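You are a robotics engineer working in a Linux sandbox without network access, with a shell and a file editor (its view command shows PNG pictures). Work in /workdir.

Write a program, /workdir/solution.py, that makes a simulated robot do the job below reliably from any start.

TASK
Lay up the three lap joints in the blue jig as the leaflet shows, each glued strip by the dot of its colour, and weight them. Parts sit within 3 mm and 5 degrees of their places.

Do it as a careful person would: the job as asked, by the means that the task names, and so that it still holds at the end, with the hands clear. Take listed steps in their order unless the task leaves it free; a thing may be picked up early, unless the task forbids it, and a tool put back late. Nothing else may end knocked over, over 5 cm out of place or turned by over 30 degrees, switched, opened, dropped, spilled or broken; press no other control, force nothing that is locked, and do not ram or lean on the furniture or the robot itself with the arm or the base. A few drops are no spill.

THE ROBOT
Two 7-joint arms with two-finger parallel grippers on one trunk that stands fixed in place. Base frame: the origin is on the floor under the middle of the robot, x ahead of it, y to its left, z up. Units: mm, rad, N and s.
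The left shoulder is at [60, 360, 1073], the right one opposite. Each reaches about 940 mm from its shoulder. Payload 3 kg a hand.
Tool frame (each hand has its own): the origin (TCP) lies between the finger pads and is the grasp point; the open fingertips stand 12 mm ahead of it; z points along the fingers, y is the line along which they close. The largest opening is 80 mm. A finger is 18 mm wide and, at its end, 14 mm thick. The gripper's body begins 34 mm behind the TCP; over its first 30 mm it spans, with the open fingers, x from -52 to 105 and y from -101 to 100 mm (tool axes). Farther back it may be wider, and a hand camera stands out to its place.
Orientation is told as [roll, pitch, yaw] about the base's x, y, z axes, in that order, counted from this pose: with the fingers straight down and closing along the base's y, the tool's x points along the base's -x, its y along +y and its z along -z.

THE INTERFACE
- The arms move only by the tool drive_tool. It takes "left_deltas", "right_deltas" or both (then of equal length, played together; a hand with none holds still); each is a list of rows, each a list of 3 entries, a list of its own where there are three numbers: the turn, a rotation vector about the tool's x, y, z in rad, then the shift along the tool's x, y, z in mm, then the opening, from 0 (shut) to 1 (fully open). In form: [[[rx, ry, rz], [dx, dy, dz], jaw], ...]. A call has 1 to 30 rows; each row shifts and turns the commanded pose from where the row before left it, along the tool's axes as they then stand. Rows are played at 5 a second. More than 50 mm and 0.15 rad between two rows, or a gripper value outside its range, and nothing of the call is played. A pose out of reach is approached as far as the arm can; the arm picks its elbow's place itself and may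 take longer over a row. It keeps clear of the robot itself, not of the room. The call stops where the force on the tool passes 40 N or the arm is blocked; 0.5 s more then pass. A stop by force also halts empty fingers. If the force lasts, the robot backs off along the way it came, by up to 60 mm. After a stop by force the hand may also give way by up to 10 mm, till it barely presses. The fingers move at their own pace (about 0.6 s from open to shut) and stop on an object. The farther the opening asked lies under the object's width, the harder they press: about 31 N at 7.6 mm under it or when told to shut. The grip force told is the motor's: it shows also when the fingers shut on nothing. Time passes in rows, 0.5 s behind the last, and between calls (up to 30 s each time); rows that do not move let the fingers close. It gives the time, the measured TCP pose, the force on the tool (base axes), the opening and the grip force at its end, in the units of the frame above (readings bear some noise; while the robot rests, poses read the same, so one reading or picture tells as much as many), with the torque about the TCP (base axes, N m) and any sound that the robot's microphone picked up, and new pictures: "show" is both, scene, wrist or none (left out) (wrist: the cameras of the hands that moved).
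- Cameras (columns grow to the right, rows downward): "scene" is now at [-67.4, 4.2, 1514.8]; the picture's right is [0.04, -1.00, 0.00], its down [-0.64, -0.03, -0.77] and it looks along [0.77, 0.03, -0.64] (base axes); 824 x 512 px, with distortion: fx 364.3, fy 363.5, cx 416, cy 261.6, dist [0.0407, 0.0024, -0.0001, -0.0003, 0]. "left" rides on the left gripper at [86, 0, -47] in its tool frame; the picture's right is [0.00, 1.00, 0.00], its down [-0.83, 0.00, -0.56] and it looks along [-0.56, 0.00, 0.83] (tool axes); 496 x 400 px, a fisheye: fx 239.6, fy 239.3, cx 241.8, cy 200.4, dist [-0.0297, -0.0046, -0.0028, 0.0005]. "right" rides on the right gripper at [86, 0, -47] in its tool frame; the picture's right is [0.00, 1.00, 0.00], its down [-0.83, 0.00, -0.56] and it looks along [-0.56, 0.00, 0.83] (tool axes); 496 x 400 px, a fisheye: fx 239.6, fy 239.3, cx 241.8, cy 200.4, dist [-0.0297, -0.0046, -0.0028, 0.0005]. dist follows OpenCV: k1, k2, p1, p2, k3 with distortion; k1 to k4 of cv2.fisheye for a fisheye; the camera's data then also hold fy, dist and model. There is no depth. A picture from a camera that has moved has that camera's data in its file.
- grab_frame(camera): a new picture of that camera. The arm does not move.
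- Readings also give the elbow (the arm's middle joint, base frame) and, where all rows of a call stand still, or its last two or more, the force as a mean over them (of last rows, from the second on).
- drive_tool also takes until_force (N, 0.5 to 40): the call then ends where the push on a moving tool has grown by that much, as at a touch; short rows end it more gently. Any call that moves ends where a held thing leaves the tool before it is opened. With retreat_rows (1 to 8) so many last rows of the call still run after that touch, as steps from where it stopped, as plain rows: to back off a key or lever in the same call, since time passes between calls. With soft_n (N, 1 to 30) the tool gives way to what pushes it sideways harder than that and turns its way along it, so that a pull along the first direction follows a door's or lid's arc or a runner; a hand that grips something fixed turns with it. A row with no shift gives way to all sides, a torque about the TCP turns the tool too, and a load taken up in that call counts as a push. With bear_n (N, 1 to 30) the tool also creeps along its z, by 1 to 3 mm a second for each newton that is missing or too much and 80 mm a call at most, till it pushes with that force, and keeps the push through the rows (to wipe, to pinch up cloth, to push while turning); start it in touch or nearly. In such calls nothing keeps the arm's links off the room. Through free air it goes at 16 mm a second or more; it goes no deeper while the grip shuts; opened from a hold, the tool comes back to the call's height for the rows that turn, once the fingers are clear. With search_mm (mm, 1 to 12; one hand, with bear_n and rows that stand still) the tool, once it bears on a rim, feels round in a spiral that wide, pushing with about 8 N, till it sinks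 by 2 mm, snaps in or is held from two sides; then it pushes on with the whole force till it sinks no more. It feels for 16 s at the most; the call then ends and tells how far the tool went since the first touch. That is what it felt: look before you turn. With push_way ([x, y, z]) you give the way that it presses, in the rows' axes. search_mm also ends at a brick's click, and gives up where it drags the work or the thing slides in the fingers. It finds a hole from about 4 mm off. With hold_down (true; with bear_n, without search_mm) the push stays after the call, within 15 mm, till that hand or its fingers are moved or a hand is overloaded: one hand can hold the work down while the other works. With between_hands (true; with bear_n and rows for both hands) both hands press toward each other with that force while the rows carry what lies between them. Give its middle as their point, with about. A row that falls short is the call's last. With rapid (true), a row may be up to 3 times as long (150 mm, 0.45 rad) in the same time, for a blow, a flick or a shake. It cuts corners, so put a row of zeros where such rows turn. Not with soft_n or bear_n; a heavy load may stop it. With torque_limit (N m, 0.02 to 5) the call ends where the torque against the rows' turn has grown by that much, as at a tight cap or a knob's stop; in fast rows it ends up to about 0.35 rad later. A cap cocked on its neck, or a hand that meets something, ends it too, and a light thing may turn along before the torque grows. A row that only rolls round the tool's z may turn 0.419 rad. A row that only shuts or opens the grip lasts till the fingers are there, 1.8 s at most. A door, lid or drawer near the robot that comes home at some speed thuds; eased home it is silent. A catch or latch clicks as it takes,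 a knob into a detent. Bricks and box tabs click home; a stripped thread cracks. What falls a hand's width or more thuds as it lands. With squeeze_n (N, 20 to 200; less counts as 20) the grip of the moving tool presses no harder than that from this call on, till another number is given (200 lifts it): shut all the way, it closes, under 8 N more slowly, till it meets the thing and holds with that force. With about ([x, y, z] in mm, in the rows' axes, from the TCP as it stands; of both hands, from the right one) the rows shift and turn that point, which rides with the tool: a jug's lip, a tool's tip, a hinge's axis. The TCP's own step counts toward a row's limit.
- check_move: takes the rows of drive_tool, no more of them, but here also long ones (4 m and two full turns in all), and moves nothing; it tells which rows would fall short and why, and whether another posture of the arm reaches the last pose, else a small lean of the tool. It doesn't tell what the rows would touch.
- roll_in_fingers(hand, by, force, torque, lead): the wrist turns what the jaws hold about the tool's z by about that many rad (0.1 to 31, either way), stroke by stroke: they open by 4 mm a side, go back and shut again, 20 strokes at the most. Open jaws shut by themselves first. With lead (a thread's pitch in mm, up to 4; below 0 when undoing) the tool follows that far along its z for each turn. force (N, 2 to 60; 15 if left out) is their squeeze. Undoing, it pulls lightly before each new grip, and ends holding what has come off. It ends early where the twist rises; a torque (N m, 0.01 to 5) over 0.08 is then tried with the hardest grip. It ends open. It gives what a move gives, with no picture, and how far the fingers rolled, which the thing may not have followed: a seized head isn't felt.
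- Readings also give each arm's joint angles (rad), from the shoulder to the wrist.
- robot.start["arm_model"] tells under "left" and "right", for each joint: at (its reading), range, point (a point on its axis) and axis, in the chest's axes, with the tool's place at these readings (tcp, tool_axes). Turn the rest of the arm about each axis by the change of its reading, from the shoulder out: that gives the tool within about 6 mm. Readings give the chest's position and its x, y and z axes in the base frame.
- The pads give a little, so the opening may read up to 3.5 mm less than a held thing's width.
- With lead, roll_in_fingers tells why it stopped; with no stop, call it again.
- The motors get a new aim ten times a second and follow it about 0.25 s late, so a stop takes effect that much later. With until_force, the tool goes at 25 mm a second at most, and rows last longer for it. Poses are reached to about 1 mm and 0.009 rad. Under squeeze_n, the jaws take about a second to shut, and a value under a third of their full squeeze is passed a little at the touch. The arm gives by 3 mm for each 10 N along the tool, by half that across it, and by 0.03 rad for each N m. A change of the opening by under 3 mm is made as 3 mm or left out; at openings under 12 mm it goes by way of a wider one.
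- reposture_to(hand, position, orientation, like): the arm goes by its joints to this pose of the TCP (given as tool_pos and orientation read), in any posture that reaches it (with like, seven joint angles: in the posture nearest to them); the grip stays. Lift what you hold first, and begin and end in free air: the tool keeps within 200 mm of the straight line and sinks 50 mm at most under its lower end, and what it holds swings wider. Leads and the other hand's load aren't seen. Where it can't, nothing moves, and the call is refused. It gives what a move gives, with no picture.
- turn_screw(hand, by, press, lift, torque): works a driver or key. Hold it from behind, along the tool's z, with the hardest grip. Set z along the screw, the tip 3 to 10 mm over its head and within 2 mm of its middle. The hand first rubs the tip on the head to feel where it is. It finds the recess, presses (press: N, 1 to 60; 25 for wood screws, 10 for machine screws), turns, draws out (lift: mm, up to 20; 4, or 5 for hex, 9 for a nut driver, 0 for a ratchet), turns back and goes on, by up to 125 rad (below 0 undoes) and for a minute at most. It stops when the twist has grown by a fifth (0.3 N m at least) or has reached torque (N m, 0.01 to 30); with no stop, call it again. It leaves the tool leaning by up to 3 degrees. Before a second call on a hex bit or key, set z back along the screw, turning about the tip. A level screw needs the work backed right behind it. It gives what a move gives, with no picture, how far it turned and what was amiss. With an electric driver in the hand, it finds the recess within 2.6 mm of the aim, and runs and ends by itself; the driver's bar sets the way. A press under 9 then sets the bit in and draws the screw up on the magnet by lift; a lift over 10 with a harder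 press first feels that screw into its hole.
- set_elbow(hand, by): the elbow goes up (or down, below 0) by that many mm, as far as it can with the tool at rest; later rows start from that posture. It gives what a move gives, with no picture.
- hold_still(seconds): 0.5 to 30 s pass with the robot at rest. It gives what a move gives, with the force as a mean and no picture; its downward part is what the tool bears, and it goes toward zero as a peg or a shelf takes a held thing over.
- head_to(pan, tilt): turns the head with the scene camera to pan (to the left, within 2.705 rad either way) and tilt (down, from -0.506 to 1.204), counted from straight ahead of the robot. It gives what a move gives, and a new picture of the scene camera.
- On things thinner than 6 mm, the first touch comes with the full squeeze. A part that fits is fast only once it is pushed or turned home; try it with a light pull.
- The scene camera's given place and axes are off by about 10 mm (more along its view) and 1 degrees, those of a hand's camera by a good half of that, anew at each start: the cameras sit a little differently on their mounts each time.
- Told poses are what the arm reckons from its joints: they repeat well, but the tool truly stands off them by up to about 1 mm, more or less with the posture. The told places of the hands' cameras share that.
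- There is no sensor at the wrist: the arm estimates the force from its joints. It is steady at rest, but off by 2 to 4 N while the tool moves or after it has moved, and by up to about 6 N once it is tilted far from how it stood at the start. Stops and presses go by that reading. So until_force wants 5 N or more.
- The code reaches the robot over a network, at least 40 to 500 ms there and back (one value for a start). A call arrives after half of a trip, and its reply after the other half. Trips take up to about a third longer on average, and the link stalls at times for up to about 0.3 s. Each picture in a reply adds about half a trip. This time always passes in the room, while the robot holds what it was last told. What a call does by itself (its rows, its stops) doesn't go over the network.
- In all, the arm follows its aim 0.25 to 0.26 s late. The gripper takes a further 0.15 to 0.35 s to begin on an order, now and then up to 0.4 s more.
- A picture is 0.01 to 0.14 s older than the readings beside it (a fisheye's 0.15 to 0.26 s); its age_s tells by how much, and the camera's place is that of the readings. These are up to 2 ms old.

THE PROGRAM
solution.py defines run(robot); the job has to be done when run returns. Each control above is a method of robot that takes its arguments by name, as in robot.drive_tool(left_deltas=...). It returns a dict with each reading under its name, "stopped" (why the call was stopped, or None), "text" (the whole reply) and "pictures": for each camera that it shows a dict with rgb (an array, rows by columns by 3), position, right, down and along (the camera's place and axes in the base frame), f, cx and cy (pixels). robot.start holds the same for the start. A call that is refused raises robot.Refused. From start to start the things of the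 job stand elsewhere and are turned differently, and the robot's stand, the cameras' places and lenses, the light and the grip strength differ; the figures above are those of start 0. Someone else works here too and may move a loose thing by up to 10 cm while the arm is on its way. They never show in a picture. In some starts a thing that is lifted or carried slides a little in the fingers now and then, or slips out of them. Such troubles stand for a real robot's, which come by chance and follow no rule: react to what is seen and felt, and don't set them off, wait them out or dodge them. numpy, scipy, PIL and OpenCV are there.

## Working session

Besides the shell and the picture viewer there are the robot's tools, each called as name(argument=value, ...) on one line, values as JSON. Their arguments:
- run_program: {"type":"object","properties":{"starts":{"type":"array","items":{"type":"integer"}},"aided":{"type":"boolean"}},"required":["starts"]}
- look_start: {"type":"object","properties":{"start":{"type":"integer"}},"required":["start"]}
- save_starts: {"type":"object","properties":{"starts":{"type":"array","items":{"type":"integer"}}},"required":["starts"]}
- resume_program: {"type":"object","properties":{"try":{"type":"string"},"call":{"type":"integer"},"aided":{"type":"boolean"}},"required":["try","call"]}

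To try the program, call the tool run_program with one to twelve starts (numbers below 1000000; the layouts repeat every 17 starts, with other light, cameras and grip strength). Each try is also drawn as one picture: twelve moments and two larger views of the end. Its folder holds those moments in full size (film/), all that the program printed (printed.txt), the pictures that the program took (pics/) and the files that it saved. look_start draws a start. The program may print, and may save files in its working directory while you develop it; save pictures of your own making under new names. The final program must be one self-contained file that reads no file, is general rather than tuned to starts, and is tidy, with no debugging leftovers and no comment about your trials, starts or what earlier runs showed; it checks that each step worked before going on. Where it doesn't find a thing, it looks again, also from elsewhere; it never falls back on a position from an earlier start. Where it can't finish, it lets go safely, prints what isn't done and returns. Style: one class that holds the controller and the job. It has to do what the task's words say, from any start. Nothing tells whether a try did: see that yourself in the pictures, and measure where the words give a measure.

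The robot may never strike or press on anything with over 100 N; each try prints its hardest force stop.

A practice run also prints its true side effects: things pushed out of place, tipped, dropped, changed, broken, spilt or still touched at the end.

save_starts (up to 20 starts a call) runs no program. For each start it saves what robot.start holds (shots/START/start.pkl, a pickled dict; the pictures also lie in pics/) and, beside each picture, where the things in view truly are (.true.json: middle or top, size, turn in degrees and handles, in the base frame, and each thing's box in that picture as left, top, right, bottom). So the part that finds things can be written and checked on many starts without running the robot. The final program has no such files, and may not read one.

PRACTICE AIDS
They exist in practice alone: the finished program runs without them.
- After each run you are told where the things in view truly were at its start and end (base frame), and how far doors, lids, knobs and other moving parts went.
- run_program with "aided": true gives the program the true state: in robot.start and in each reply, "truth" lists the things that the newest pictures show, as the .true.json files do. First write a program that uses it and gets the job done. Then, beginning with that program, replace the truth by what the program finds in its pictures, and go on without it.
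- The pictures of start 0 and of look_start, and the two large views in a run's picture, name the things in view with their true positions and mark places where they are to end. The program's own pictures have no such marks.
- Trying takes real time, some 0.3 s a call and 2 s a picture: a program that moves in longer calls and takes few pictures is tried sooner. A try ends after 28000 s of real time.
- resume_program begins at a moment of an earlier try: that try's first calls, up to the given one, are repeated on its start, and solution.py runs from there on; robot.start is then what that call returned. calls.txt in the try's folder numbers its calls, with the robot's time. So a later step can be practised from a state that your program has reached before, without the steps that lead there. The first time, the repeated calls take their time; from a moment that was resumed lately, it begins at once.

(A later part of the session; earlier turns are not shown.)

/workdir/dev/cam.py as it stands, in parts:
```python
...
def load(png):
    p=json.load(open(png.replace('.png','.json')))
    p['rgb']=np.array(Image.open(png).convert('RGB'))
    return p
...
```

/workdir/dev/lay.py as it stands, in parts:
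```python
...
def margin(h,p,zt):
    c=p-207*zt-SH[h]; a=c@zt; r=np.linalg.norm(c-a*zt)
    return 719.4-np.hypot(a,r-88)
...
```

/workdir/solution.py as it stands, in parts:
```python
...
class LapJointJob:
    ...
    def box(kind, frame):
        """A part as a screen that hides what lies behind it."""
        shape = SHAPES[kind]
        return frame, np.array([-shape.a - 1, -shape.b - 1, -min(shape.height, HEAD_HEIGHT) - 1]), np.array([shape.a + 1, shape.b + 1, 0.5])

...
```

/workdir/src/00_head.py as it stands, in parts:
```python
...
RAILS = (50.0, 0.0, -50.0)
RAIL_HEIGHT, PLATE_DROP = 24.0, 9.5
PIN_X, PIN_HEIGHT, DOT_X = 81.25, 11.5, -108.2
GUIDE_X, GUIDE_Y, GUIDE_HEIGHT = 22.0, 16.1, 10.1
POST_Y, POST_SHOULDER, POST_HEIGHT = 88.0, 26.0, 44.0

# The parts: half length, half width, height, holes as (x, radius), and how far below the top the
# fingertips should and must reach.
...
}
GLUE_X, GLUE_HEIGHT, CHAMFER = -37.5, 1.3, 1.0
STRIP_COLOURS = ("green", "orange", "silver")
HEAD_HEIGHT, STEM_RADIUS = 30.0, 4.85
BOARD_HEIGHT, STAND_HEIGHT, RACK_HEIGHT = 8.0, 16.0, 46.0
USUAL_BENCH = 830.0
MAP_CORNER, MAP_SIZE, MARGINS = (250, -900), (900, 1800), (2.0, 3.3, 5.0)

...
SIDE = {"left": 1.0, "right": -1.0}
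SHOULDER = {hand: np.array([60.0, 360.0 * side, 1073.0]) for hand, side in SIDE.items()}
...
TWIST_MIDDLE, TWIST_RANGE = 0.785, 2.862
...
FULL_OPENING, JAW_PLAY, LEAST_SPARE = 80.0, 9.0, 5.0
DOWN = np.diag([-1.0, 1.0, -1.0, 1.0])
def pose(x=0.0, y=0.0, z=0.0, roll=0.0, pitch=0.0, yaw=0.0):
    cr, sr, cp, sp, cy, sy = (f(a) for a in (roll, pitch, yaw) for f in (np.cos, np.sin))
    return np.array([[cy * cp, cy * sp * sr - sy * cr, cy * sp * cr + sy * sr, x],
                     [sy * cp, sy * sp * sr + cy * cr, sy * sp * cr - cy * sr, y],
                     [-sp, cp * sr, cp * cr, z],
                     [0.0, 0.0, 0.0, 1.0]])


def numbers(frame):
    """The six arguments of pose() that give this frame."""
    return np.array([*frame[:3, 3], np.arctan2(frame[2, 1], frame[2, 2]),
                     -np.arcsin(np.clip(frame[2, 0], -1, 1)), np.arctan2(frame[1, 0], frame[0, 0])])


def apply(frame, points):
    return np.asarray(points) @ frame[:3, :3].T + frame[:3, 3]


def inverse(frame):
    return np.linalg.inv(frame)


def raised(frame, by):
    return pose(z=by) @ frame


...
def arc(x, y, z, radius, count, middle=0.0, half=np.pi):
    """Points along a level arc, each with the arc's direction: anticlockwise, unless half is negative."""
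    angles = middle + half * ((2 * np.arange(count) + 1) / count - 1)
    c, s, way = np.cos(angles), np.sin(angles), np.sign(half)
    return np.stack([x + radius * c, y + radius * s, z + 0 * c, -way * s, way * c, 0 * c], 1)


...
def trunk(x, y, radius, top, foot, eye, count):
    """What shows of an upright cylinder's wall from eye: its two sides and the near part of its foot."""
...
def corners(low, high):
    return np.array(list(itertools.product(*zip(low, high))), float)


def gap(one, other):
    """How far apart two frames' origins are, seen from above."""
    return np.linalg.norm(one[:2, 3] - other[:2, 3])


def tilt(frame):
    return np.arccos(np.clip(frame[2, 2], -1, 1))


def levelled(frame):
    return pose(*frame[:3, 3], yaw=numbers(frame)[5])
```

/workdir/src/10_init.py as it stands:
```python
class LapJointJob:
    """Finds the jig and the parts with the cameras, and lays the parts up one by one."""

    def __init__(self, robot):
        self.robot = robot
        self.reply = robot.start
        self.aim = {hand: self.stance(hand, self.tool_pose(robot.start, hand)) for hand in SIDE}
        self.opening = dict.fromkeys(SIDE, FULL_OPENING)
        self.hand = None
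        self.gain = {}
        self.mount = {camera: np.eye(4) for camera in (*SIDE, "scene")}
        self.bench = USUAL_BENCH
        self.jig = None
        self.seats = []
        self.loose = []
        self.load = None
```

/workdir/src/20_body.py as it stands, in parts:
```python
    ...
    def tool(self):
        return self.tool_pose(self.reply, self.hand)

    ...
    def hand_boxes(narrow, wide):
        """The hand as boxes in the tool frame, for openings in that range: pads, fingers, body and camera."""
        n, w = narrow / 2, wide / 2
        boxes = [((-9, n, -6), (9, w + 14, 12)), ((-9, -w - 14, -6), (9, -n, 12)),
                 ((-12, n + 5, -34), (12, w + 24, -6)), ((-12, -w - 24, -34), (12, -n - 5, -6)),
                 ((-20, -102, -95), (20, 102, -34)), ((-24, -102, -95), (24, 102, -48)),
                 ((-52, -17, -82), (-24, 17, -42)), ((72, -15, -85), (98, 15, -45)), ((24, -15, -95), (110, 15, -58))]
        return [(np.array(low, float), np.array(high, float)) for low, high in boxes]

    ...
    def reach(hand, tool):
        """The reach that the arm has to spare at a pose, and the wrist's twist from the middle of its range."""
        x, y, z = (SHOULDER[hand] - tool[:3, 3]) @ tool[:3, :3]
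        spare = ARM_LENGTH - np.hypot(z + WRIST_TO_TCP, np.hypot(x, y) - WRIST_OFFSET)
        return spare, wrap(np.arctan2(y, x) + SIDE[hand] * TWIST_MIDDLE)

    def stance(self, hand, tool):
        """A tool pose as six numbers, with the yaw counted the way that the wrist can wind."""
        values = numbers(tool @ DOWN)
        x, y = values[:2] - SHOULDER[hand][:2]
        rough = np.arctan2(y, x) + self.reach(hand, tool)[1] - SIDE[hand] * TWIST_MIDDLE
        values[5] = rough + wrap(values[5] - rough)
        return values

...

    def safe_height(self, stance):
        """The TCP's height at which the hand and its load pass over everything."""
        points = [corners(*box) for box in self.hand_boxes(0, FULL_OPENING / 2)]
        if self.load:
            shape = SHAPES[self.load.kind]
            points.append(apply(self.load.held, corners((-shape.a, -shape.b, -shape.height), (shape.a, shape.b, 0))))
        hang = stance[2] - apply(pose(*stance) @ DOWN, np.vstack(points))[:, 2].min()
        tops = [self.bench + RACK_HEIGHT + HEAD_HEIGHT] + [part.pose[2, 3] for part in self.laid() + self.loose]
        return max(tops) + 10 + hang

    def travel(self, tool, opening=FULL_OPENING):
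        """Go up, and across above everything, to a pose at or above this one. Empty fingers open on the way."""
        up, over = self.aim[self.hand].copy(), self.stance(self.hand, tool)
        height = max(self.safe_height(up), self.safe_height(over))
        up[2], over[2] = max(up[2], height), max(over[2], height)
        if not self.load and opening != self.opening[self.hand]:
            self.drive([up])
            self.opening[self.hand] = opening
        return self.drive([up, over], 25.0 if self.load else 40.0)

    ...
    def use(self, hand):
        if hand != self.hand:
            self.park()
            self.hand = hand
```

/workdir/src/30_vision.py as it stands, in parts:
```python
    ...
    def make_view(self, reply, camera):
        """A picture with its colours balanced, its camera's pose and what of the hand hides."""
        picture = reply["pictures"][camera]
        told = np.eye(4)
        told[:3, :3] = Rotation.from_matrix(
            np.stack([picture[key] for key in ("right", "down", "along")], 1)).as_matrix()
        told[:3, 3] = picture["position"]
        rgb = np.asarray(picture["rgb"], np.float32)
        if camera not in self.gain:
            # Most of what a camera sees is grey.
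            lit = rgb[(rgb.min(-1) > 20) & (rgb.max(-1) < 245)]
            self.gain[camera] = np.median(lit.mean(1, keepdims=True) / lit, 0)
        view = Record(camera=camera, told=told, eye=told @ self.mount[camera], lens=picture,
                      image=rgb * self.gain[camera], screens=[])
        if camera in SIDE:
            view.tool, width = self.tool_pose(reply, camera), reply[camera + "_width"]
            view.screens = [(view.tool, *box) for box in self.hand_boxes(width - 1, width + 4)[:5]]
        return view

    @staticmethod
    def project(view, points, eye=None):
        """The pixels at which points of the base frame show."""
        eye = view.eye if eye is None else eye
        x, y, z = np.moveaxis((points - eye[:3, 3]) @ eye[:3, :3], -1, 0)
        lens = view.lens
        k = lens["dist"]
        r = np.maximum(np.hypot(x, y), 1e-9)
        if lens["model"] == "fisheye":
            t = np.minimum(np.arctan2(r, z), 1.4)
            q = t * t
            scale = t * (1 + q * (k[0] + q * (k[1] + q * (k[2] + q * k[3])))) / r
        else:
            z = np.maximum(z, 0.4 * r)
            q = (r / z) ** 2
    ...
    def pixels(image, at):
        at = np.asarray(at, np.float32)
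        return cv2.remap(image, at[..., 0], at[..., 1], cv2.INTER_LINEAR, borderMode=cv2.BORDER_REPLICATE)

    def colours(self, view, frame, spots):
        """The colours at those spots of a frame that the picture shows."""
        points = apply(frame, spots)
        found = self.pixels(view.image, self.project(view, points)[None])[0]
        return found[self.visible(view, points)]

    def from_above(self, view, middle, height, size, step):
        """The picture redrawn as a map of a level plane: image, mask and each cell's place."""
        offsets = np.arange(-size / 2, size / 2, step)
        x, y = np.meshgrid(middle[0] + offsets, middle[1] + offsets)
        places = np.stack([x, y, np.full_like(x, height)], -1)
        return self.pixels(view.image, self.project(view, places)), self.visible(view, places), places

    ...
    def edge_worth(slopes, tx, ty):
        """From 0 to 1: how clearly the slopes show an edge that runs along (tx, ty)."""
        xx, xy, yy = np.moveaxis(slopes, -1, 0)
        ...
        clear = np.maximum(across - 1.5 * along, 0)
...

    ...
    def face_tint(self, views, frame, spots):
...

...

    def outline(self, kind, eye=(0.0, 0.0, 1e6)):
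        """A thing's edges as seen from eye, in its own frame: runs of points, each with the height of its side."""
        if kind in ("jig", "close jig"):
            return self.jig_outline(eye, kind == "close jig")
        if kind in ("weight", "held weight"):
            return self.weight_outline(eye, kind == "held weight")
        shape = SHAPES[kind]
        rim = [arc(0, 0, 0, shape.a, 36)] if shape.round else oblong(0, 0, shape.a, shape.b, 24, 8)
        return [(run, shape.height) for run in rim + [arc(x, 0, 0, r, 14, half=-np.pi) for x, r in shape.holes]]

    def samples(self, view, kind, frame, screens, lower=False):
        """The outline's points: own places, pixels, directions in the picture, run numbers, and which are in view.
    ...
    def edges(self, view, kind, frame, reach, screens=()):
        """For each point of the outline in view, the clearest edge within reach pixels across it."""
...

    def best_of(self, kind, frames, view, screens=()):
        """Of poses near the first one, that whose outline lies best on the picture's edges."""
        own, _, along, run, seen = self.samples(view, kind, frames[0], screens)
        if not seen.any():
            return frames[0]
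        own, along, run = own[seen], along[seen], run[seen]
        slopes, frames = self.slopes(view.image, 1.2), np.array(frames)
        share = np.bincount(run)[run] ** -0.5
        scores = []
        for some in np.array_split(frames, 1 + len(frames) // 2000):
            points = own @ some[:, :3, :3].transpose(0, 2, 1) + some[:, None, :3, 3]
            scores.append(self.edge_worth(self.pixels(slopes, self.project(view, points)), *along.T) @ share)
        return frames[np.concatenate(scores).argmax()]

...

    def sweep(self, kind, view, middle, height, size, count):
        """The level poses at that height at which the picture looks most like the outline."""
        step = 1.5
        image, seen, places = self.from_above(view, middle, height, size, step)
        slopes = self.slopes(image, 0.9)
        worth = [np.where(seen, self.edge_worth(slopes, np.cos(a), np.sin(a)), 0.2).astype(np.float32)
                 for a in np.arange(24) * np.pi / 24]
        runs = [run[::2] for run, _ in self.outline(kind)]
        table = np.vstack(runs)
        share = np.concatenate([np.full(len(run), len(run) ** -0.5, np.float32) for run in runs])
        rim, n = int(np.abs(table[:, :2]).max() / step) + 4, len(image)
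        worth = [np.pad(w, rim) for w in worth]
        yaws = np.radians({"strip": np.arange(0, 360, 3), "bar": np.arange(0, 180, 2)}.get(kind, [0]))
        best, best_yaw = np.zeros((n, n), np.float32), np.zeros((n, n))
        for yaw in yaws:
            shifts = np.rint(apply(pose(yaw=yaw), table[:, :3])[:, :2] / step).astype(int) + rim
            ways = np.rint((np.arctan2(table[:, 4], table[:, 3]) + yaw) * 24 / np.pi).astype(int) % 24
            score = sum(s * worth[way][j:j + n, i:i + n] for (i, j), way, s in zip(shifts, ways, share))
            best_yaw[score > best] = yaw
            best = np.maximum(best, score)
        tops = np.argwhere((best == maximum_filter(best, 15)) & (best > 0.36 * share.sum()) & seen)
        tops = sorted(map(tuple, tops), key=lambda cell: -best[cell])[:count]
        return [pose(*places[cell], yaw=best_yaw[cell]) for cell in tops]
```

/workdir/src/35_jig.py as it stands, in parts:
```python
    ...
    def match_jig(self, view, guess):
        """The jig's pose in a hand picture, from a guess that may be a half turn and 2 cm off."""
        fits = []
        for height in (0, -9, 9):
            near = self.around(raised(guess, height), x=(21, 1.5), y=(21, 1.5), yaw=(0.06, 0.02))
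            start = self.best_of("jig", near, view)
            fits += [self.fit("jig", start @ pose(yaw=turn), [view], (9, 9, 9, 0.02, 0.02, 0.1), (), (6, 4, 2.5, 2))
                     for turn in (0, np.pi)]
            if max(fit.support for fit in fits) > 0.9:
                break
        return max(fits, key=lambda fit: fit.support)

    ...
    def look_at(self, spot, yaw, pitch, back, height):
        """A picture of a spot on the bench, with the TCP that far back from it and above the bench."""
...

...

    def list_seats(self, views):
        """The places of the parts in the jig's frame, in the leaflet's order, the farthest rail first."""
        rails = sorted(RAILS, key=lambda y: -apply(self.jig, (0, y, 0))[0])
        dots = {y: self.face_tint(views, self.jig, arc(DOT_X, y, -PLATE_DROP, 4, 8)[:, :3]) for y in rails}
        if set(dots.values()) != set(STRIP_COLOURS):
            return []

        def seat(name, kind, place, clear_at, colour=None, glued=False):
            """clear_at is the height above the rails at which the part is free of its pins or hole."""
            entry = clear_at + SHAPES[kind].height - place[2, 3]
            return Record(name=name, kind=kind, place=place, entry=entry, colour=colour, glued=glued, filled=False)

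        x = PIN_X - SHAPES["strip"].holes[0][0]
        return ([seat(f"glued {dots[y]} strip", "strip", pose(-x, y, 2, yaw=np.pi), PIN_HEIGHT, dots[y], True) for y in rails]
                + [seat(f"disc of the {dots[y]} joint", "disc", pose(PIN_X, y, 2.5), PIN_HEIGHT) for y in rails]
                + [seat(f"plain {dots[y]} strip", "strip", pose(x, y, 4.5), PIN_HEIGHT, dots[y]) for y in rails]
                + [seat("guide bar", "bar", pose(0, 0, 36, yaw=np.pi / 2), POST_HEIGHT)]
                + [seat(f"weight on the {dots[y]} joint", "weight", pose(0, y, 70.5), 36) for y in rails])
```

View /workdir/dev/a.png

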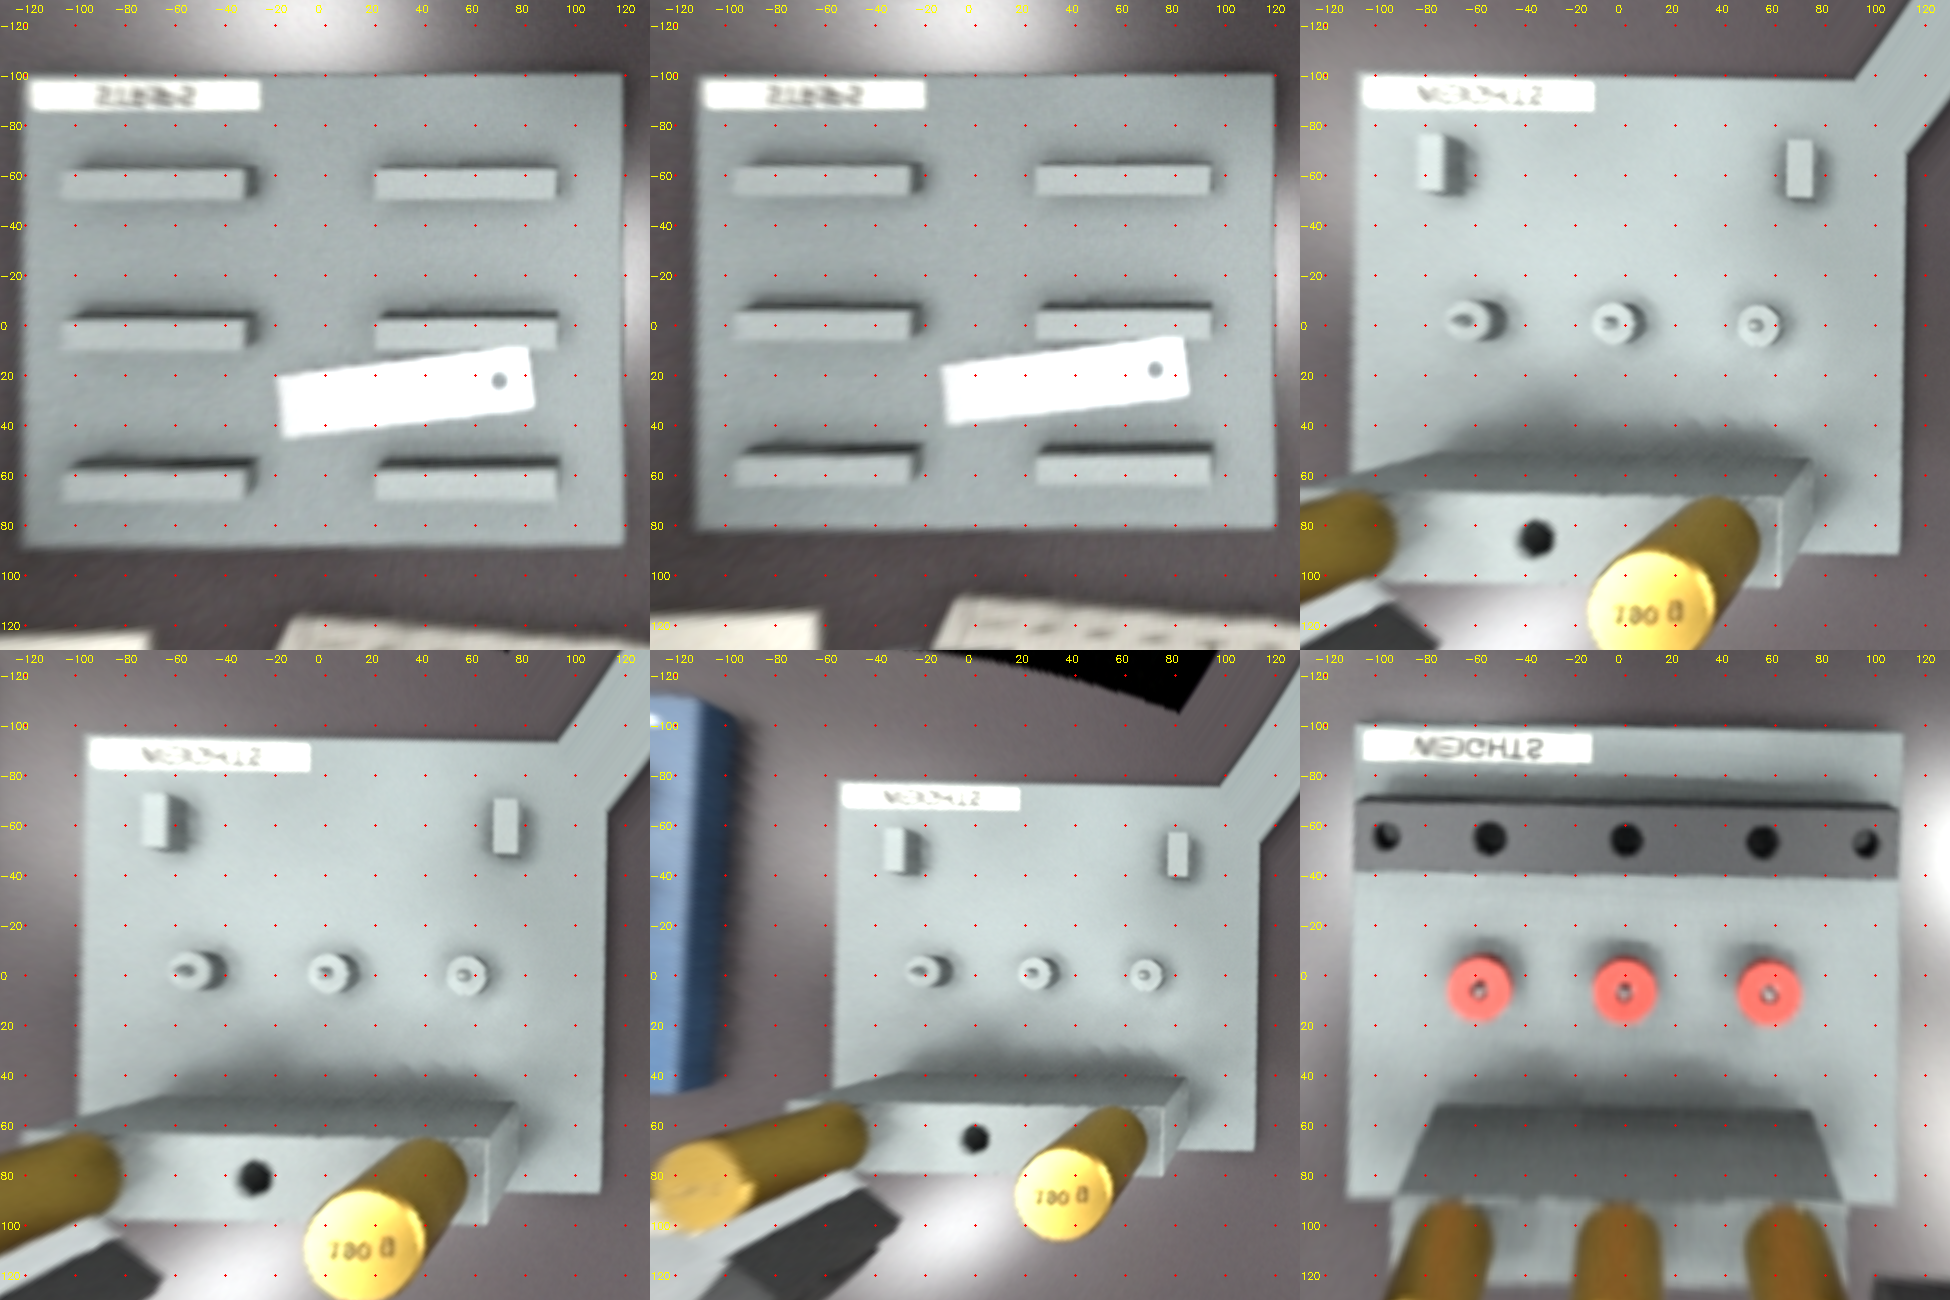

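```bash
cd /workdir && cp -r src dev/src_v1 && python - <<'E'
def sub(path, old, new, count=1):
    s=open(path).read(); assert old in s, (path, old[:60]); open(path,'w').write(s.replace(old,new,count))
def between(path, a, b, new):
    s=open(path).read(); i=s.index(a); j=s.index(b,i) if b else len(s); open(path,'w').write(s[:i]+new+s[j:])

H='src/00_head.py'
between(H,"# The parts: half length","GLUE_X, GLUE_HEIGHT",'''# The parts: half length, half width, height, holes as (x, radius), how far below the top the fingertips
# may reach (the best first), and the stands under each as (x, half length, half width).
SHAPES = {
    "strip": Record(a=50.0, b=12.5, height=2.0, round=False, holes=[(37.5, 3.5)],
                    depths=(7.6, 5.4, 3.4, 1.8), stands=[(0, 35, 6)]),
    "disc": Record(a=12.0, b=12.0, height=2.5, round=True, holes=[(0.0, 3.7)],
                   depths=(8.0, 5.8, 3.8, 2.3), stands=[(0, 8, 8)]),
    "bar": Record(a=100.0, b=13.0, height=10.0, round=False,
                  holes=[(-88.0, 5.6), (-50.0, 6.6), (0.0, 6.6), (50.0, 6.6), (88.0, 5.6)],
                  depths=(14.0, 7.6, 4.0), stands=[(-70, 5, 11), (70, 5, 11)]),
    "weight": Record(a=14.5, b=14.5, height=66.0, round=True, holes=[], depths=(26.0, 20.0, 14.0), stands=[]),
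}
''')
sub(H,"USUAL_BENCH = 830.0\n","LEAFLET_HALF_WIDTH, LEAFLET_HEIGHT, LEAFLET_SLOPE = 210.0, 270.0, 0.46\nUSUAL_BENCH = 830.0\n")
sub(H,'''def gap(one, other):''','''def solid(frame, a, b, is_round=False, height=0.0):
    """The corners of a block, or points on a cylinder's rims, under a frame in the middle of its top."""
    rim = arc(0, 0, 0, 1, 20)[:, :3] if is_round else corners((-1, -1, 0), (1, 1, 0))[::2]
    return apply(frame, np.vstack([rim * (a, b, 0) - (0, 0, down) for down in (0, height)]))


def gap(one, other):''')
sub('src/10_init.py',"        self.loose = []\n","        self.loose = []\n        self.stands = []\n        self.fixtures = []\n        self.leaflet = []\n        self.failed_grasps = []\n        self.known_grips = {}\n")

B='src/20_body.py'
sub(B,"pads, fingers, body and camera.","pads, fingers, body, camera, wrist.")
sub(B,"((24, -15, -95), (110, 15, -58))]","((24, -15, -95), (110, 15, -58)),\n                 ((-50, -50, -250), (50, 50, -95))]")
between(B,"    def safe_height(self, stance):","    def travel(",'''    def safe_height(self, stance):
        """The TCP's height at which the hand and its load pass over everything."""
        points = [corners(*box) for box in self.hand_boxes(0, FULL_OPENING / 2)]
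        if self.load:
            points.append(solid(*self.block(self.load.kind, self.load.held)))
        hang = stance[2] - apply(pose(*stance) @ DOWN, np.vstack(points))[:, 2].min()
        tops = [solid(*self.block(part.kind, part.pose))[:, 2].max() for part in self.laid() + self.loose]
        return max([self.bench + RACK_HEIGHT + HEAD_HEIGHT] + tops) + 10 + hang

''')

V='src/30_vision.py'
sub(V,"image=rgb * self.gain[camera], screens=[])","image=rgb * self.gain[camera], screens=[], slopes={})")
between(V,"    @staticmethod\n    def weight_outline","    def outline(",'''    @staticmethod
    def weight_outline(eye, stem):
        """A weight's edges: its head's rims and wall, and what of its stem the head leaves in view."""
        radius, out = SHAPES["weight"].a, np.hypot(eye[0], eye[1])
        half = np.pi if eye[2] > 0 else 1.1
        runs = [arc(0, 0, -0.5, radius - 0.3, int(9 * half), np.arctan2(eye[1], eye[0]), half)]
        if out > 2 * radius:
            runs += trunk(0, 0, radius - 0.15, -2, 0.7 - HEAD_HEIGHT, eye, 10)
            hidden = HEAD_HEIGHT + 2 + radius * max(eye[2] + HEAD_HEIGHT, 0) / (out - radius)
            if stem and hidden < 60:
                runs += trunk(0, 0, STEM_RADIUS, -hidden, -SHAPES["weight"].height, eye, 10)
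        return [(run, 0) for run in runs]

''')
sub(V,"    def outline(self, kind, eye=(0.0, 0.0, 1e6)):","    def outline(self, kind, eye):")
sub(V,'''        if kind in ("weight", "held weight"):
            return self.weight_outline(eye, kind == "held weight")''','''        if kind in ("weight", "bare weight"):
            return self.weight_outline(eye, kind == "bare weight")''')
between(V,"    def best_of(","    @staticmethod\n    def around",'''    def best_of(self, kind, frames, views, screens=(), blur=1.2):
        """Of poses near the first one, that whose outline lies best on the pictures' edges."""
        frames = np.array(frames)
        scores = np.zeros(len(frames))
        for view in views:
            own, _, along, run, seen = self.samples(view, kind, frames[0], screens)
            if not seen.any():
                continue
            own, along, run = own[seen], along[seen], run[seen]
            if blur not in view.slopes:
                view.slopes[blur] = self.slopes(view.image, blur)
            for first in range(0, len(frames), 2000):
                some = frames[first:first + 2000]
                at = self.project(view, own @ some[:, :3, :3].transpose(0, 2, 1) + some[:, None, :3, 3])
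                worth = self.edge_worth(self.pixels(view.slopes[blur], at), *along.T)
                scores[first:first + 2000] += worth @ np.bincount(run)[run] ** -0.5
        return frames[scores.argmax()]

    def climb(self, kind, frame, views, spread, screens=()):
        """Shift and tilt a pose by ever smaller random steps, keeping those that fit the pictures better."""
        chance = np.random.default_rng(0)
        pivot = pose(z=-min(SHAPES[kind.split()[-1]].height, HEAD_HEIGHT) / 2)
        for share, blur in ((1, 2), (1, 2), (0.6, 2), (0.6, 1.2), (0.35, 1.2), (0.2, 1.2)):
            steps = chance.normal(size=(900, 6)) * (chance.random((900, 6)) < 0.6) * spread * share
            moves = pivot @ np.array([np.eye(4)] + [pose(*step) for step in steps]) @ inverse(pivot)
            frame = self.best_of(kind, frame @ moves, views, screens, blur)
        return frame

''')
between(V,"    def sweep(",None,'''    def sweep(self, kind, view, middle, rest, count):
        """Where a picture looks most like the outline of a part that has the height and lean of the pose rest."""
        step = 1.5
        image, seen, places = self.from_above(view, middle, rest[2, 3], 480, step)
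        slopes = self.slopes(image, 0.9)
        worth = [np.where(seen, self.edge_worth(slopes, np.cos(a), np.sin(a)), 0.2).astype(np.float32)
                 for a in np.arange(24) * np.pi / 24]
        runs = [run[::2] for run, _ in self.outline(kind, 1e6 * rest[2, :3])]
        table = (np.vstack(runs).reshape(-1, 3) @ rest[:3, :3].T).reshape(-1, 6)
        share = np.concatenate([np.full(len(run), len(run) ** -0.5, np.float32) for run in runs])
        rim, n = int(np.abs(table[:, :2]).max() / step) + 4, len(image)
        worth = [np.pad(w, rim) for w in worth]
        yaws = {"strip": range(0, 360, 3), "bar": range(0, 180, 2), "bare weight": range(0, 360, 5)}.get(kind, [0])
        best, best_yaw = np.zeros((n, n), np.float32), np.zeros((n, n))
        for yaw in np.radians(yaws):
            shifts = np.rint(apply(pose(yaw=yaw), table[:, :3])[:, :2] / step).astype(int) + rim
            ways = np.rint((np.arctan2(table[:, 4], table[:, 3]) + yaw) * 24 / np.pi).astype(int) % 24
            score = sum(s * worth[way][j:j + n, i:i + n] for (i, j), way, s in zip(shifts, ways, share))
            best_yaw[score > best] = yaw
            best = np.maximum(best, score)
        tops = np.argwhere((best == maximum_filter(best, 15)) & (best > 0.33 * share.sum()) & seen)
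        tops = sorted(map(tuple, tops), key=lambda cell: -best[cell])[:count]
        return [pose(*places[cell][:2], yaw=best_yaw[cell]) @ rest for cell in tops]

''')
J='src/35_jig.py'
sub(J,'self.best_of("jig", near, view)','self.best_of("jig", near, [view])')
sub(J,'''    def list_seats(self, views):''','''    def find_leaflet(self, views):
        """The leaflet that leans behind the jig, as steps of blocks. Its foot is a long pale edge on the bench."""
        step = 2.0
        maps = [self.from_above(view, self.jig[:2, 3] + (180, 0), self.bench, 1000, step) for view in views]
        places = maps[0][2]
        pale = sum(image.min(-1) * seen for image, seen, _ in maps) / np.maximum(sum(seen for _, seen, _ in maps), 1)
        behind = np.abs(places[..., 0] - self.jig[0, 3] - 220) < 120
        x, y = np.meshgrid(*[np.arange(-110, 111) * step] * 2)
        best, foot = 35.0, None
        for yaw in np.radians(np.arange(-30, 31)):
            u, v = x * np.cos(yaw) + y * np.sin(yaw), y * np.cos(yaw) - x * np.sin(yaw)
            model = np.sign(u) * (np.abs(u) < 12) * (np.abs(v) < LEAFLET_HALF_WIDTH)
            _, score, _, (i, j) = cv2.minMaxLoc(cv2.filter2D(pale, -1, 2 * model / np.abs(model).sum()) * behind)
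            if score > best:
                best, foot = score, pose(*places[j, i], yaw=yaw)
        heights = np.arange(0, LEAFLET_HEIGHT, 10) if foot is not None else []
        return [(foot @ pose(50 + LEAFLET_SLOPE * z, 0, z + 10), 50, LEAFLET_HALF_WIDTH + 5) for z in heights]

    def list_seats(self, views):''')
E
cat > src/40_find.py <<'E'
    # ------------------------------------------------------------------ loose parts

    def glue_step(self, views, frame):
        """How sharply the colour changes where a glued strip's glue begins."""
        steps = [0.0]
        for view in views:
            glue, near, far = (self.colours(view, frame, [(GLUE_X + d, y, 0) for y in range(-8, 9, 2)])
                               for d in (-3.5, 3, 9.5))
            if len(glue) == len(near) == len(far) > 4:
                glue, near, far = (np.median(patch, 0) for patch in (glue, near, far))
                steps.append(np.linalg.norm(glue - near) - np.linalg.norm(near - far))
        return max(steps)

    def colour_of(self, kind, frame, views):
        """The colour that shows where such a part would be, or None if no such part has it."""
        if kind == "weight":
            spots = [(0, 0, -z) for z in range(0, 26, 2)]
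        elif kind == "disc":
            spots = arc(0, 0, 0, 8, 12)[:, :3]
        else:
            spots = [(x, y, 0) for x in range(-30, 31, 6) for y in (-9, 9)]
        colour = self.face_tint(views, frame, spots)
        return colour if colour in {"strip": STRIP_COLOURS, "disc": ("red",), "bar": ("silver",),
                                    "weight": ("orange",)}[kind] else None

    @staticmethod
    def looks(kind, frame):
        """The name of the outline that a loose part shows: an upright weight's stem is in a hole."""
        return "bare weight" if kind == "weight" and tilt(frame) > 0.3 else kind

    @staticmethod
    def apart(kind, one, other):
        """How far apart two poses of a part are, at its ends, whichever way round it lies."""
        shape = SHAPES[kind]
        ends = [(0, 0, -3), (0, 0, -12)] if kind == "weight" else [(s * (shape.a - 12), 0, 0) for s in (1, -1)]
        return min(np.linalg.norm(apply(one, ends) - apply(other, ends[::way]), axis=1).max() for way in (1, -1))

    @staticmethod
    def screen(kind, frame):
        """A part as a box that hides what lies behind it."""
        shape = SHAPES[kind]
        high = np.array([shape.a + 1, shape.b + 1, 0.5])
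        return frame, -high - (0, 0, min(shape.height, HEAD_HEIGHT)), high

    def identify(self, kind, guess, views, others=None):
        """The part that the pictures show at about this pose, or None. Among others, it may lie at any tilt."""
        screens = [self.screen(other.kind, other.pose) for other in others or () if other.kind in ("bar", "weight")]
        fit = self.fit(self.looks(kind, guess), guess, views, (4, 4, 1.5, 0.005, 0.005, 0.08), screens)
        level = tilt(guess) < 0.3
        if others is not None and fit.support < 0.95:
            spread = {"strip": (3, 3, 4, 0.35, 0.14, 0.05), "disc": (3, 3, 4, 0.3, 0.3, 0),
                      "bar": (3, 3, 5, 0.25, 0.1, 0.03), "weight": (4, 4, 4, 0.15, 0.25, 0)}[kind]
            start = self.climb(self.looks(kind, guess), guess, views, spread, screens)
            tilted = self.fit(self.looks(kind, guess), start, views, 0.4 * np.array(spread), screens, (3, 2, 2))
            if tilted.support > fit.support + 0.05:
                fit, level = tilted, False
        if fit.support < 0.75 or (kind == "strip" and fit.shares.get(4, 0) < 0.6):
            return None
        colour = self.colour_of(kind, fit.pose, views)
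        glued = kind == "strip" and self.glue_step(views, fit.pose) > 25
        return colour and Record(kind=kind, pose=levelled(fit.pose) if level else fit.pose, level=level,
                                 support=fit.support, colour=colour if kind == "strip" else None, glued=glued)

    def distinct(self, parts):
        """The parts without those that are laid or that were found twice."""
        kept = []
        for part in sorted(filter(None, parts), key=lambda part: -part.support):
            if all(other.kind != part.kind or self.apart(part.kind, other.pose, part.pose) > (14 if other in kept else 6)
                   for other in kept + self.laid()):
                kept.append(part)
        return kept

    def detect(self, views, middle):
        """The loose parts that lie level on their stands, a board or the bench, near a spot."""
        found = []
        for (kind, shape), view in itertools.product(SHAPES.items(), views[:2]):
            levels = [RACK_HEIGHT + HEAD_HEIGHT - shape.height] if kind == "weight" else [STAND_HEIGHT, BOARD_HEIGHT, 0]
            for level in levels:
                for guess in self.sweep(kind, view, middle, pose(z=self.bench + level + shape.height), 9):
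                    part = self.identify(kind, guess, views)
                    if part and abs(part.pose[2, 3] - guess[2, 3]) < 4:
                        found.append(part)
        return self.distinct(found)

    def detect_fallen(self, seat, views, middle, others):
        """Parts for this seat that lie anyhow among the others: askew, on the jig, or on their side."""
        kind, found, tried = seat.kind, [], []
        if kind == "weight":
            rests = [pose(z=self.bench + z, pitch=lean) for z, lean in (
                (15, 1.57), (23, 1.57), (31, 1.57), (42, 1.57), (35, 1.1), (55, 1.1), (60, 0.6), (80, 0.6), (95, 0))]
        else:
            rests = [pose(z=self.bench + z) for z in (6, 15, 24, 33) + (44, 56) * (kind == "bar")]
        for view, rest in itertools.product(views, rests):
            for guess in self.sweep(self.looks(kind, rest), view, middle, rest, 14):
                known = [part.pose for part in others + found if part.kind == kind] + tried
                colour = self.colour_of(kind, guess, [view])
                if colour and seat.colour in (colour, None) and all(self.apart(kind, guess, old) > 7 for old in known):
                    tried.append(guess)
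                    found += filter(None, [self.identify(kind, guess, views, others)])
        return found

    def scan(self, spot, turn=0.0):
        """Look at a part of the bench from above and aslant, and note what lies there now."""
        distance = {hand: np.linalg.norm(spot[:2] - SHOULDER[hand][:2]) for hand in SIDE}
        if distance[self.hand] > 790:
            self.use(min(SIDE, key=distance.get))
        views = [self.look_at(spot, turn, 0.1, 20, 170), self.look_at(spot, turn + 0.3, -0.3, 90, 150)]
        if self.stands:
            views.append(self.look_at(spot, turn - SIDE[self.hand], 0, 10, 130))
        before = self.loose
        self.note(self.detect(views, spot), before, spot)
        if self.stands:
            # What is not plainly on its stand may have fallen, and lie at a tilt.
            self.loose = [part for part in self.loose if self.at_home(part) or self.beyond(part, spot)]
            sorts = {self.sort(seat): seat for seat in self.lacking()}
            others = self.loose + self.laid()
            fallen = [part for seat in sorts.values() for part in self.detect_fallen(seat, views, spot, others)]
            self.note(self.distinct([part for part in self.loose if not self.beyond(part, spot)] + fallen), before, spot)

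    @staticmethod
    def beyond(part, spot):
        return np.abs(part.pose[:2, 3] - spot[:2]).max() > 170

    def at_home(self, part):
        return any(stand.kind == part.kind and self.apart(part.kind, stand.pose, part.pose) < 4 for stand in self.stands)

    def note(self, found, before, spot):
        """Take these as the loose parts near the spot, and keep those known before that lie beyond it."""
        self.loose = list(found)
        for old in before:
            same = [part for part in found if part.kind == old.kind and self.apart(old.kind, part.pose, old.pose) < 12]
            for part in same:
                # Glare can wash out both a strip's colour and its glue, but never adds them.
                part.glued = part.glued or old.glued
                part.colour = old.colour if part.colour == "silver" else part.colour
            if not same and self.beyond(old, spot):
                self.loose.append(old)

    @staticmethod
    def sort(thing):
        return thing.kind, thing.colour, thing.glued

    def parts_for(self, seat):
        return [part for part in self.loose if self.sort(part) == self.sort(seat)]

    def lacking(self):
        """The empty seats for which too few parts are known."""
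        empty = [seat for seat in self.seats if not seat.filled]
        return [seat for seat in empty
                if len(self.parts_for(seat)) < sum(self.sort(other) == self.sort(seat) for other in empty)]

    def search(self, spots):
        """Scan these spots, then the whole bench and from other sides, till no part is lacking."""
        x, y = self.jig[:2, 3]
        rounds = [(np.array(spot), turn) for turn in (0.0, -0.7) for spot in spots]
        rounds += [(np.array([x + dx, y + dy]), turn) for dx, turn, row in (
            (0, 0.4, (290, -290, 0)), (-30, -0.3, (450, 150, -150, -450)), (-130, 0.0, (-300, 0, 300))) for dy in row]
        for spot, turn in rounds:
            if not self.lacking():
                break
            self.scan(spot, turn)

    def note_fixtures(self):
        """Note what the parts are seen to rest on: their stands, the weights' rack and the two boards."""
        self.stands = [Record(kind=part.kind, pose=part.pose) for part in self.loose]
        for part in self.loose:
            shape, top = SHAPES[part.kind], pose(*part.pose[:2, 3], self.bench + STAND_HEIGHT, yaw=numbers(part.pose)[5])
            self.fixtures += [(top @ pose(x), a, b, shape.round) for x, a, b in shape.stands]
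        for kinds, height, rims in ((("weight",), RACK_HEIGHT, (6, 0)), (("strip",), BOARD_HEIGHT, (10, 25)),
                                    (("weight", "disc", "bar"), BOARD_HEIGHT, (10, 22))):
            points = [solid(*self.block(part.kind, part.pose))[:, :2] for part in self.loose if part.kind in kinds]
            if points:
                middle, size, angle = cv2.minAreaRect(np.vstack(points).astype(np.float32))
                frame = pose(*middle, self.bench + height, yaw=np.radians(angle + 90 * (size[1] > size[0])))
                self.fixtures.append((frame, max(size) / 2 + rims[0], min(size) / 2 + rims[1]))

E
cat > src/50_plan.py <<'E'
    # ------------------------------------------------------------------ planning grips

    def laid(self):
        """The parts that are in the jig, with their poses in the base frame."""
        return [Record(kind=seat.kind, pose=self.jig @ seat.place) for seat in self.seats if seat.filled]

    @staticmethod
    def block(kind, frame):
        shape = SHAPES[kind]
        return frame, shape.a, shape.b, shape.round, shape.height

    def blocks(self, without):
        """What stands on the bench, each as the arguments of solid()."""
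        blocks = [(self.jig @ pose(z=-PLATE_DROP), 120, 100)] + self.leaflet + self.fixtures
        for y, side in itertools.product(RAILS, (1, -1)):
            blocks += [(self.jig @ pose(48 * side, y), 48, 8),
                       (self.jig @ pose(PIN_X * side, y, PIN_HEIGHT), 3, 3, True),
                       (self.jig @ pose(GUIDE_X * side, y + GUIDE_Y, GUIDE_HEIGHT), 2.8, 2.8, True),
                       (self.jig @ pose(GUIDE_X * side, y - GUIDE_Y, GUIDE_HEIGHT), 2.8, 2.8, True)]
        for y in (POST_Y, -POST_Y):
            blocks += [(self.jig @ pose(0, y, POST_SHOULDER), 8, 8, True),
                       (self.jig @ pose(0, y, POST_HEIGHT), 4, 4, True)]
        return blocks + [self.block(part.kind, part.pose) for part in self.laid() + self.loose if part is not without]

    def ground(self, margin, without=None):
        """A map of heights, a cell to the millimetre, with everything widened by the margin."""
        heights = np.full(MAP_SIZE[::-1], self.bench, np.float32)
        solids = [solid(frame, a + margin, b + margin, *more) for frame, a, b, *more in self.blocks(without)]
        for points in sorted(solids, key=lambda points: points[:, 2].max()):
            hull = cv2.convexHull(np.rint(8 * (points[:, :2] - MAP_CORNER)).astype(np.int32))
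            cv2.fillConvexPoly(heights, hull, float(points[:, 2].max()), shift=3)
        return heights

    @staticmethod
    def surface(low, high, step):
        """Points on the faces of a box."""
        axes = [np.linspace(a, b, int((b - a) / step) + 2) for a, b in zip(low, high)]
        points = np.stack(np.meshgrid(*axes), -1).reshape(-1, 3)
        return points[((points <= low) | (points >= high)).any(1)]

    def hand_cloud(self, kind):
        """Points on the hand's surface as it opens round such a part; all but the pads keep 2 mm off."""
        width = 2 * SHAPES[kind].b
        return np.vstack([self.surface(low - 2 * (number > 1), high + 2 * (number > 1), max(4, -high[2] / 6))
                          for number, (low, high) in enumerate(self.hand_boxes(width, width + JAW_PLAY))])

    @staticmethod
    def clearance(heights, points):
        i, j = np.clip(np.rint(points[:, :2] - MAP_CORNER).astype(int), 0, np.array(MAP_SIZE) - 1).T
        return (points[:, 2] - heights[j, i]).min()

    def settle(self, part):
        """Lift a part's pose out of what lies under it, as the pictures tell heights least well."""
        shape = SHAPES[part.kind]
        if part.kind == "weight":
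            body = solid(part.pose, shape.a, shape.b, True, HEAD_HEIGHT)
        else:
            share = 0.7 if shape.round else 1.0
            under = np.array([shape.a * share, shape.b * share, -shape.height])
            body = apply(part.pose, self.surface(under * (-1, -1, 1), under, 3))
        sunk = -self.clearance(self.ground(-2, part), body)
        if 0 < sunk < 3:
            part.pose = raised(part.pose, sunk)

    def pose_cost(self, hand, tool, cloud, grounds):
        """How awkward it is to work at this pose; infinite if the hand cannot."""
        spare, twist = self.reach(hand, tool)
        if abs(twist) > TWIST_RANGE - 0.02 or spare < LEAST_SPARE:
            return np.inf
        if self.clearance(grounds[0], apply(tool, cloud[::23])) < 0:
            return np.inf
        points = apply(tool, cloud)
        spare, room = min(spare, self.reach(hand, raised(tool, 45))[0]), self.clearance(grounds[0], points)
        if spare < LEAST_SPARE or room < 0:
            return np.inf
        tips = apply(tool, [(0, 20, 12), (0, -20, 12)])
        failures = sum(min(np.abs(tips - old).max(), np.abs(tips[::-1] - old).max()) < 9 for old in self.failed_grasps)
        camera_out = max(tool[0, 0], 0)
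        return (0.3 * max(25 - spare, 0) + 20 * max(abs(twist) - TWIST_RANGE + 0.2, 0) + 0.3 * abs(twist)
                + 4 * camera_out + 3 * (room < 1.5) + 8 * failures
                + sum(2 * (self.clearance(wider, points) < 0) for wider in grounds[1:]))

    @staticmethod
    def list_grips(kind):
        """Ways to hold a part, the plainest first: each a cost and the tool's pose in the part's frame."""
        shape, grips = SHAPES[kind], []
        sides = (0, np.pi) if kind == "strip" else (0,)
        offsets = {"strip": range(-46, 47, 4), "bar": (0, -25, 25, -50, 50)}.get(kind, (0,))
        pitches = range(-75, 76, 5) if kind == "weight" else range(-50, 51, 5)
        rolls = (0,) if kind == "weight" else {s * r for s in (1, -1) for r in (0, 3, 5, 8, 13, 19, 26, 34, 42)}
        for side, offset, pitch, roll, depth in itertools.product(sides, offsets, pitches, rolls, shape.depths):
            p, r = np.radians(pitch), np.radians(roll)
            height = 12 * np.cos(p) + 9 * abs(np.sin(p)) - shape.b * abs(np.sin(r)) - depth
            # A leaning hand is shifted so that the middle of what the pads cover lies at the offset.
            shift = np.sin(p) * max(12 - depth / 2, 3) * shape.round
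            grip = pose(offset, roll=r, yaw=side) @ pose(shift, 0, height, pitch=p) @ DOWN
            cost = (0.25 * abs(pitch) + 0.3 * max(-10 - pitch, 0) + 0.4 * abs(roll)
                    + 2.0 * shape.depths.index(depth) + 0.08 * abs(offset - 14 * (kind == "strip")))
            # A strip is best held near its hole, and with the camera over that end.
            grips.append((cost + 2.5 * (kind == "strip" and side == 0), grip))
        return sorted(grips, key=lambda entry: entry[0])

    @staticmethod
    def upright(kind, grip):
        """The grip, turned with the part about its length till the fingers close level, as for setting it aside."""
        lean = np.arctan(grip[2, 1] / grip[1, 1])
        return pose(z=SHAPES[kind].b * abs(np.sin(lean)), roll=-lean) @ grip

    def best_spot(self, hand, kind, frames, grip, cloud, grounds):
        """The cheapest of these poses and of their turns under which the part looks the same: cost, pose, turn."""
        spins = {"strip": [0], "bar": [0, np.pi]}.get(kind, np.radians(np.arange(0, 360, 6)))
        return min(((self.pose_cost(hand, frame @ pose(yaw=spin) @ grip, cloud, grounds), frame, spin)
                    for frame in frames for spin in spins), key=lambda spot: spot[0], default=(np.inf, None, 0))

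    def free_stands(self, kind, without=None):
        """The poses in which such a part could be set on a stand that nothing else lies on."""
        heights, shape = self.ground(1, without), SHAPES[kind]
        top = self.surface(np.array([-shape.a, -shape.b, 0]), np.array([shape.a, shape.b, 0]), 4)
        return [stand.pose @ pose(yaw=turn) for stand in self.stands for turn in (0, np.pi)[:1 + (kind == "strip")]
                if stand.kind == kind and self.clearance(heights, apply(stand.pose, top)) > 0.5]

    def plan(self, part, goal=None):
        """The best way to take a part from where it lies to the goal pose, or else to a free stand; or None."""
        kind, cloud = part.kind, self.hand_cloud(part.kind)
        self.settle(part)
        grounds = [self.ground(margin, part) for margin in MARGINS]
        goals = self.free_stands(kind, part) if goal is None else [goal]
        if kind not in self.grips:
            self.grips[kind] = self.list_grips(kind)
        best = Record(cost=np.inf)
        for (cost, grip), hand in itertools.product(self.grips[kind], SIDE):
            if cost >= best.cost:
                break
            take_cost, _, take_spin = self.best_spot(hand, kind, [part.pose], grip, cloud, grounds)
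            if cost + take_cost < best.cost:
                put_grip = self.upright(kind, grip) if goal is None else grip
                put_cost, _, put_spin = self.best_spot(hand, kind, goals, put_grip, cloud, grounds)
                cost += put_cost + take_cost + (hand != self.hand)
                if cost < best.cost:
                    best = Record(cost=cost, part=part, hand=hand, grip=grip, take_spin=take_spin, put_spin=put_spin,
                                  aside=goal is None)
        return best if best.cost < np.inf else None

E
sed -i 's/self.known_grips = {}/self.grips = {}/' src/10_init.py; cat dev/t5.py
```

```text
from off import *
for s in (map(int,sys.argv[1:]) if sys.argv[1:] else range(17)):
    j=job(); T=layout(s); j.hand='left'
    t=[t for t in T if t['name']=='bonding jig'][0]; j.jig=pose(*t['centre'][:2],854,yaw=np.radians(t['yaw']))
    for t in T:
        n=t['name']; kind=n.split()[-1]
        if kind not in SHAPES: continue
        top={'strip':848,'disc':848.5,'bar':856,'weight':906}[kind]
        j.loose.append(Record(kind=kind,name=n,pose=pose(*t['centre'][:2],top,yaw=np.radians(t['yaw'])+np.pi*('glued' in n)),room=30 if kind=='weight' else top-838))
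    M=dict(zip(RAILS,('laminate','copper','aluminium')))
    order=sorted(RAILS,key=lambda y:-apply(j.jig,(0,y,0))[0])
    S=[('strip',f'glued {M[y]} strip',pose(-43.75,y,2,yaw=np.pi)) for y in order]+[('disc','spacer disc',pose(81.75,y,2.5)) for y in order]+[('strip',f'plain {M[y]} strip',pose(43.75,y,4.5)) for y in order]+[('bar','guide bar',pose(0,0,36,yaw=np.pi/2))]+[('weight','plunger weight',pose(0,y,70.5)) for y in order]
    print('== layout',s); t0=time.time()
    for kind,name,place in S:
        P=[j.plan(p,j.jig@place) for p in j.loose if p.name==name]; P=[p for p in P if p]
        if not P:
            print('   NONE',name,place[1,3]); p=[p for p in j.loose if p.name==name][0]
        else:
            pl=min(P,key=lambda p:p.cost); p=pl.part; j.hand=pl.hand
            a=p.pose@pose(yaw=pl.take_spin)@pl.grip; b=j.jig@place@pose(yaw=pl.put_spin)@pl.grip; g=numbers(pl.grip@DOWN)
            if pl.cost>6 or sys.argv[1:]: print(f"   {name:22s} {place[1,3]:4.0f} {pl.hand:5s} cost {pl.cost:4.1f} off {g[0]:4.1f} z {g[2]:4.1f} roll {np.degrees(g[3]):3.0f} pitch {np.degrees(g[4]):3.0f} yaw {np.degrees(j.stance(pl.hand,a)[5]):4.0f} {np.degrees(j.stance(pl.hand,b)[5]):4.0f} spare {j.reach(pl.hand,a)[0]:4.0f} {j.reach(pl.hand,b)[0]:4.0f} twist {j.reach(pl.hand,a)[1]:5.2f} {j.reach(pl.hand,b)[1]:5.2f}")
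        j.loose=[q for q in j.loose if q is not p]; j.seats.append(Record(kind=kind,filled=place))
    print('   time',round(time.time()-t0,1))
```

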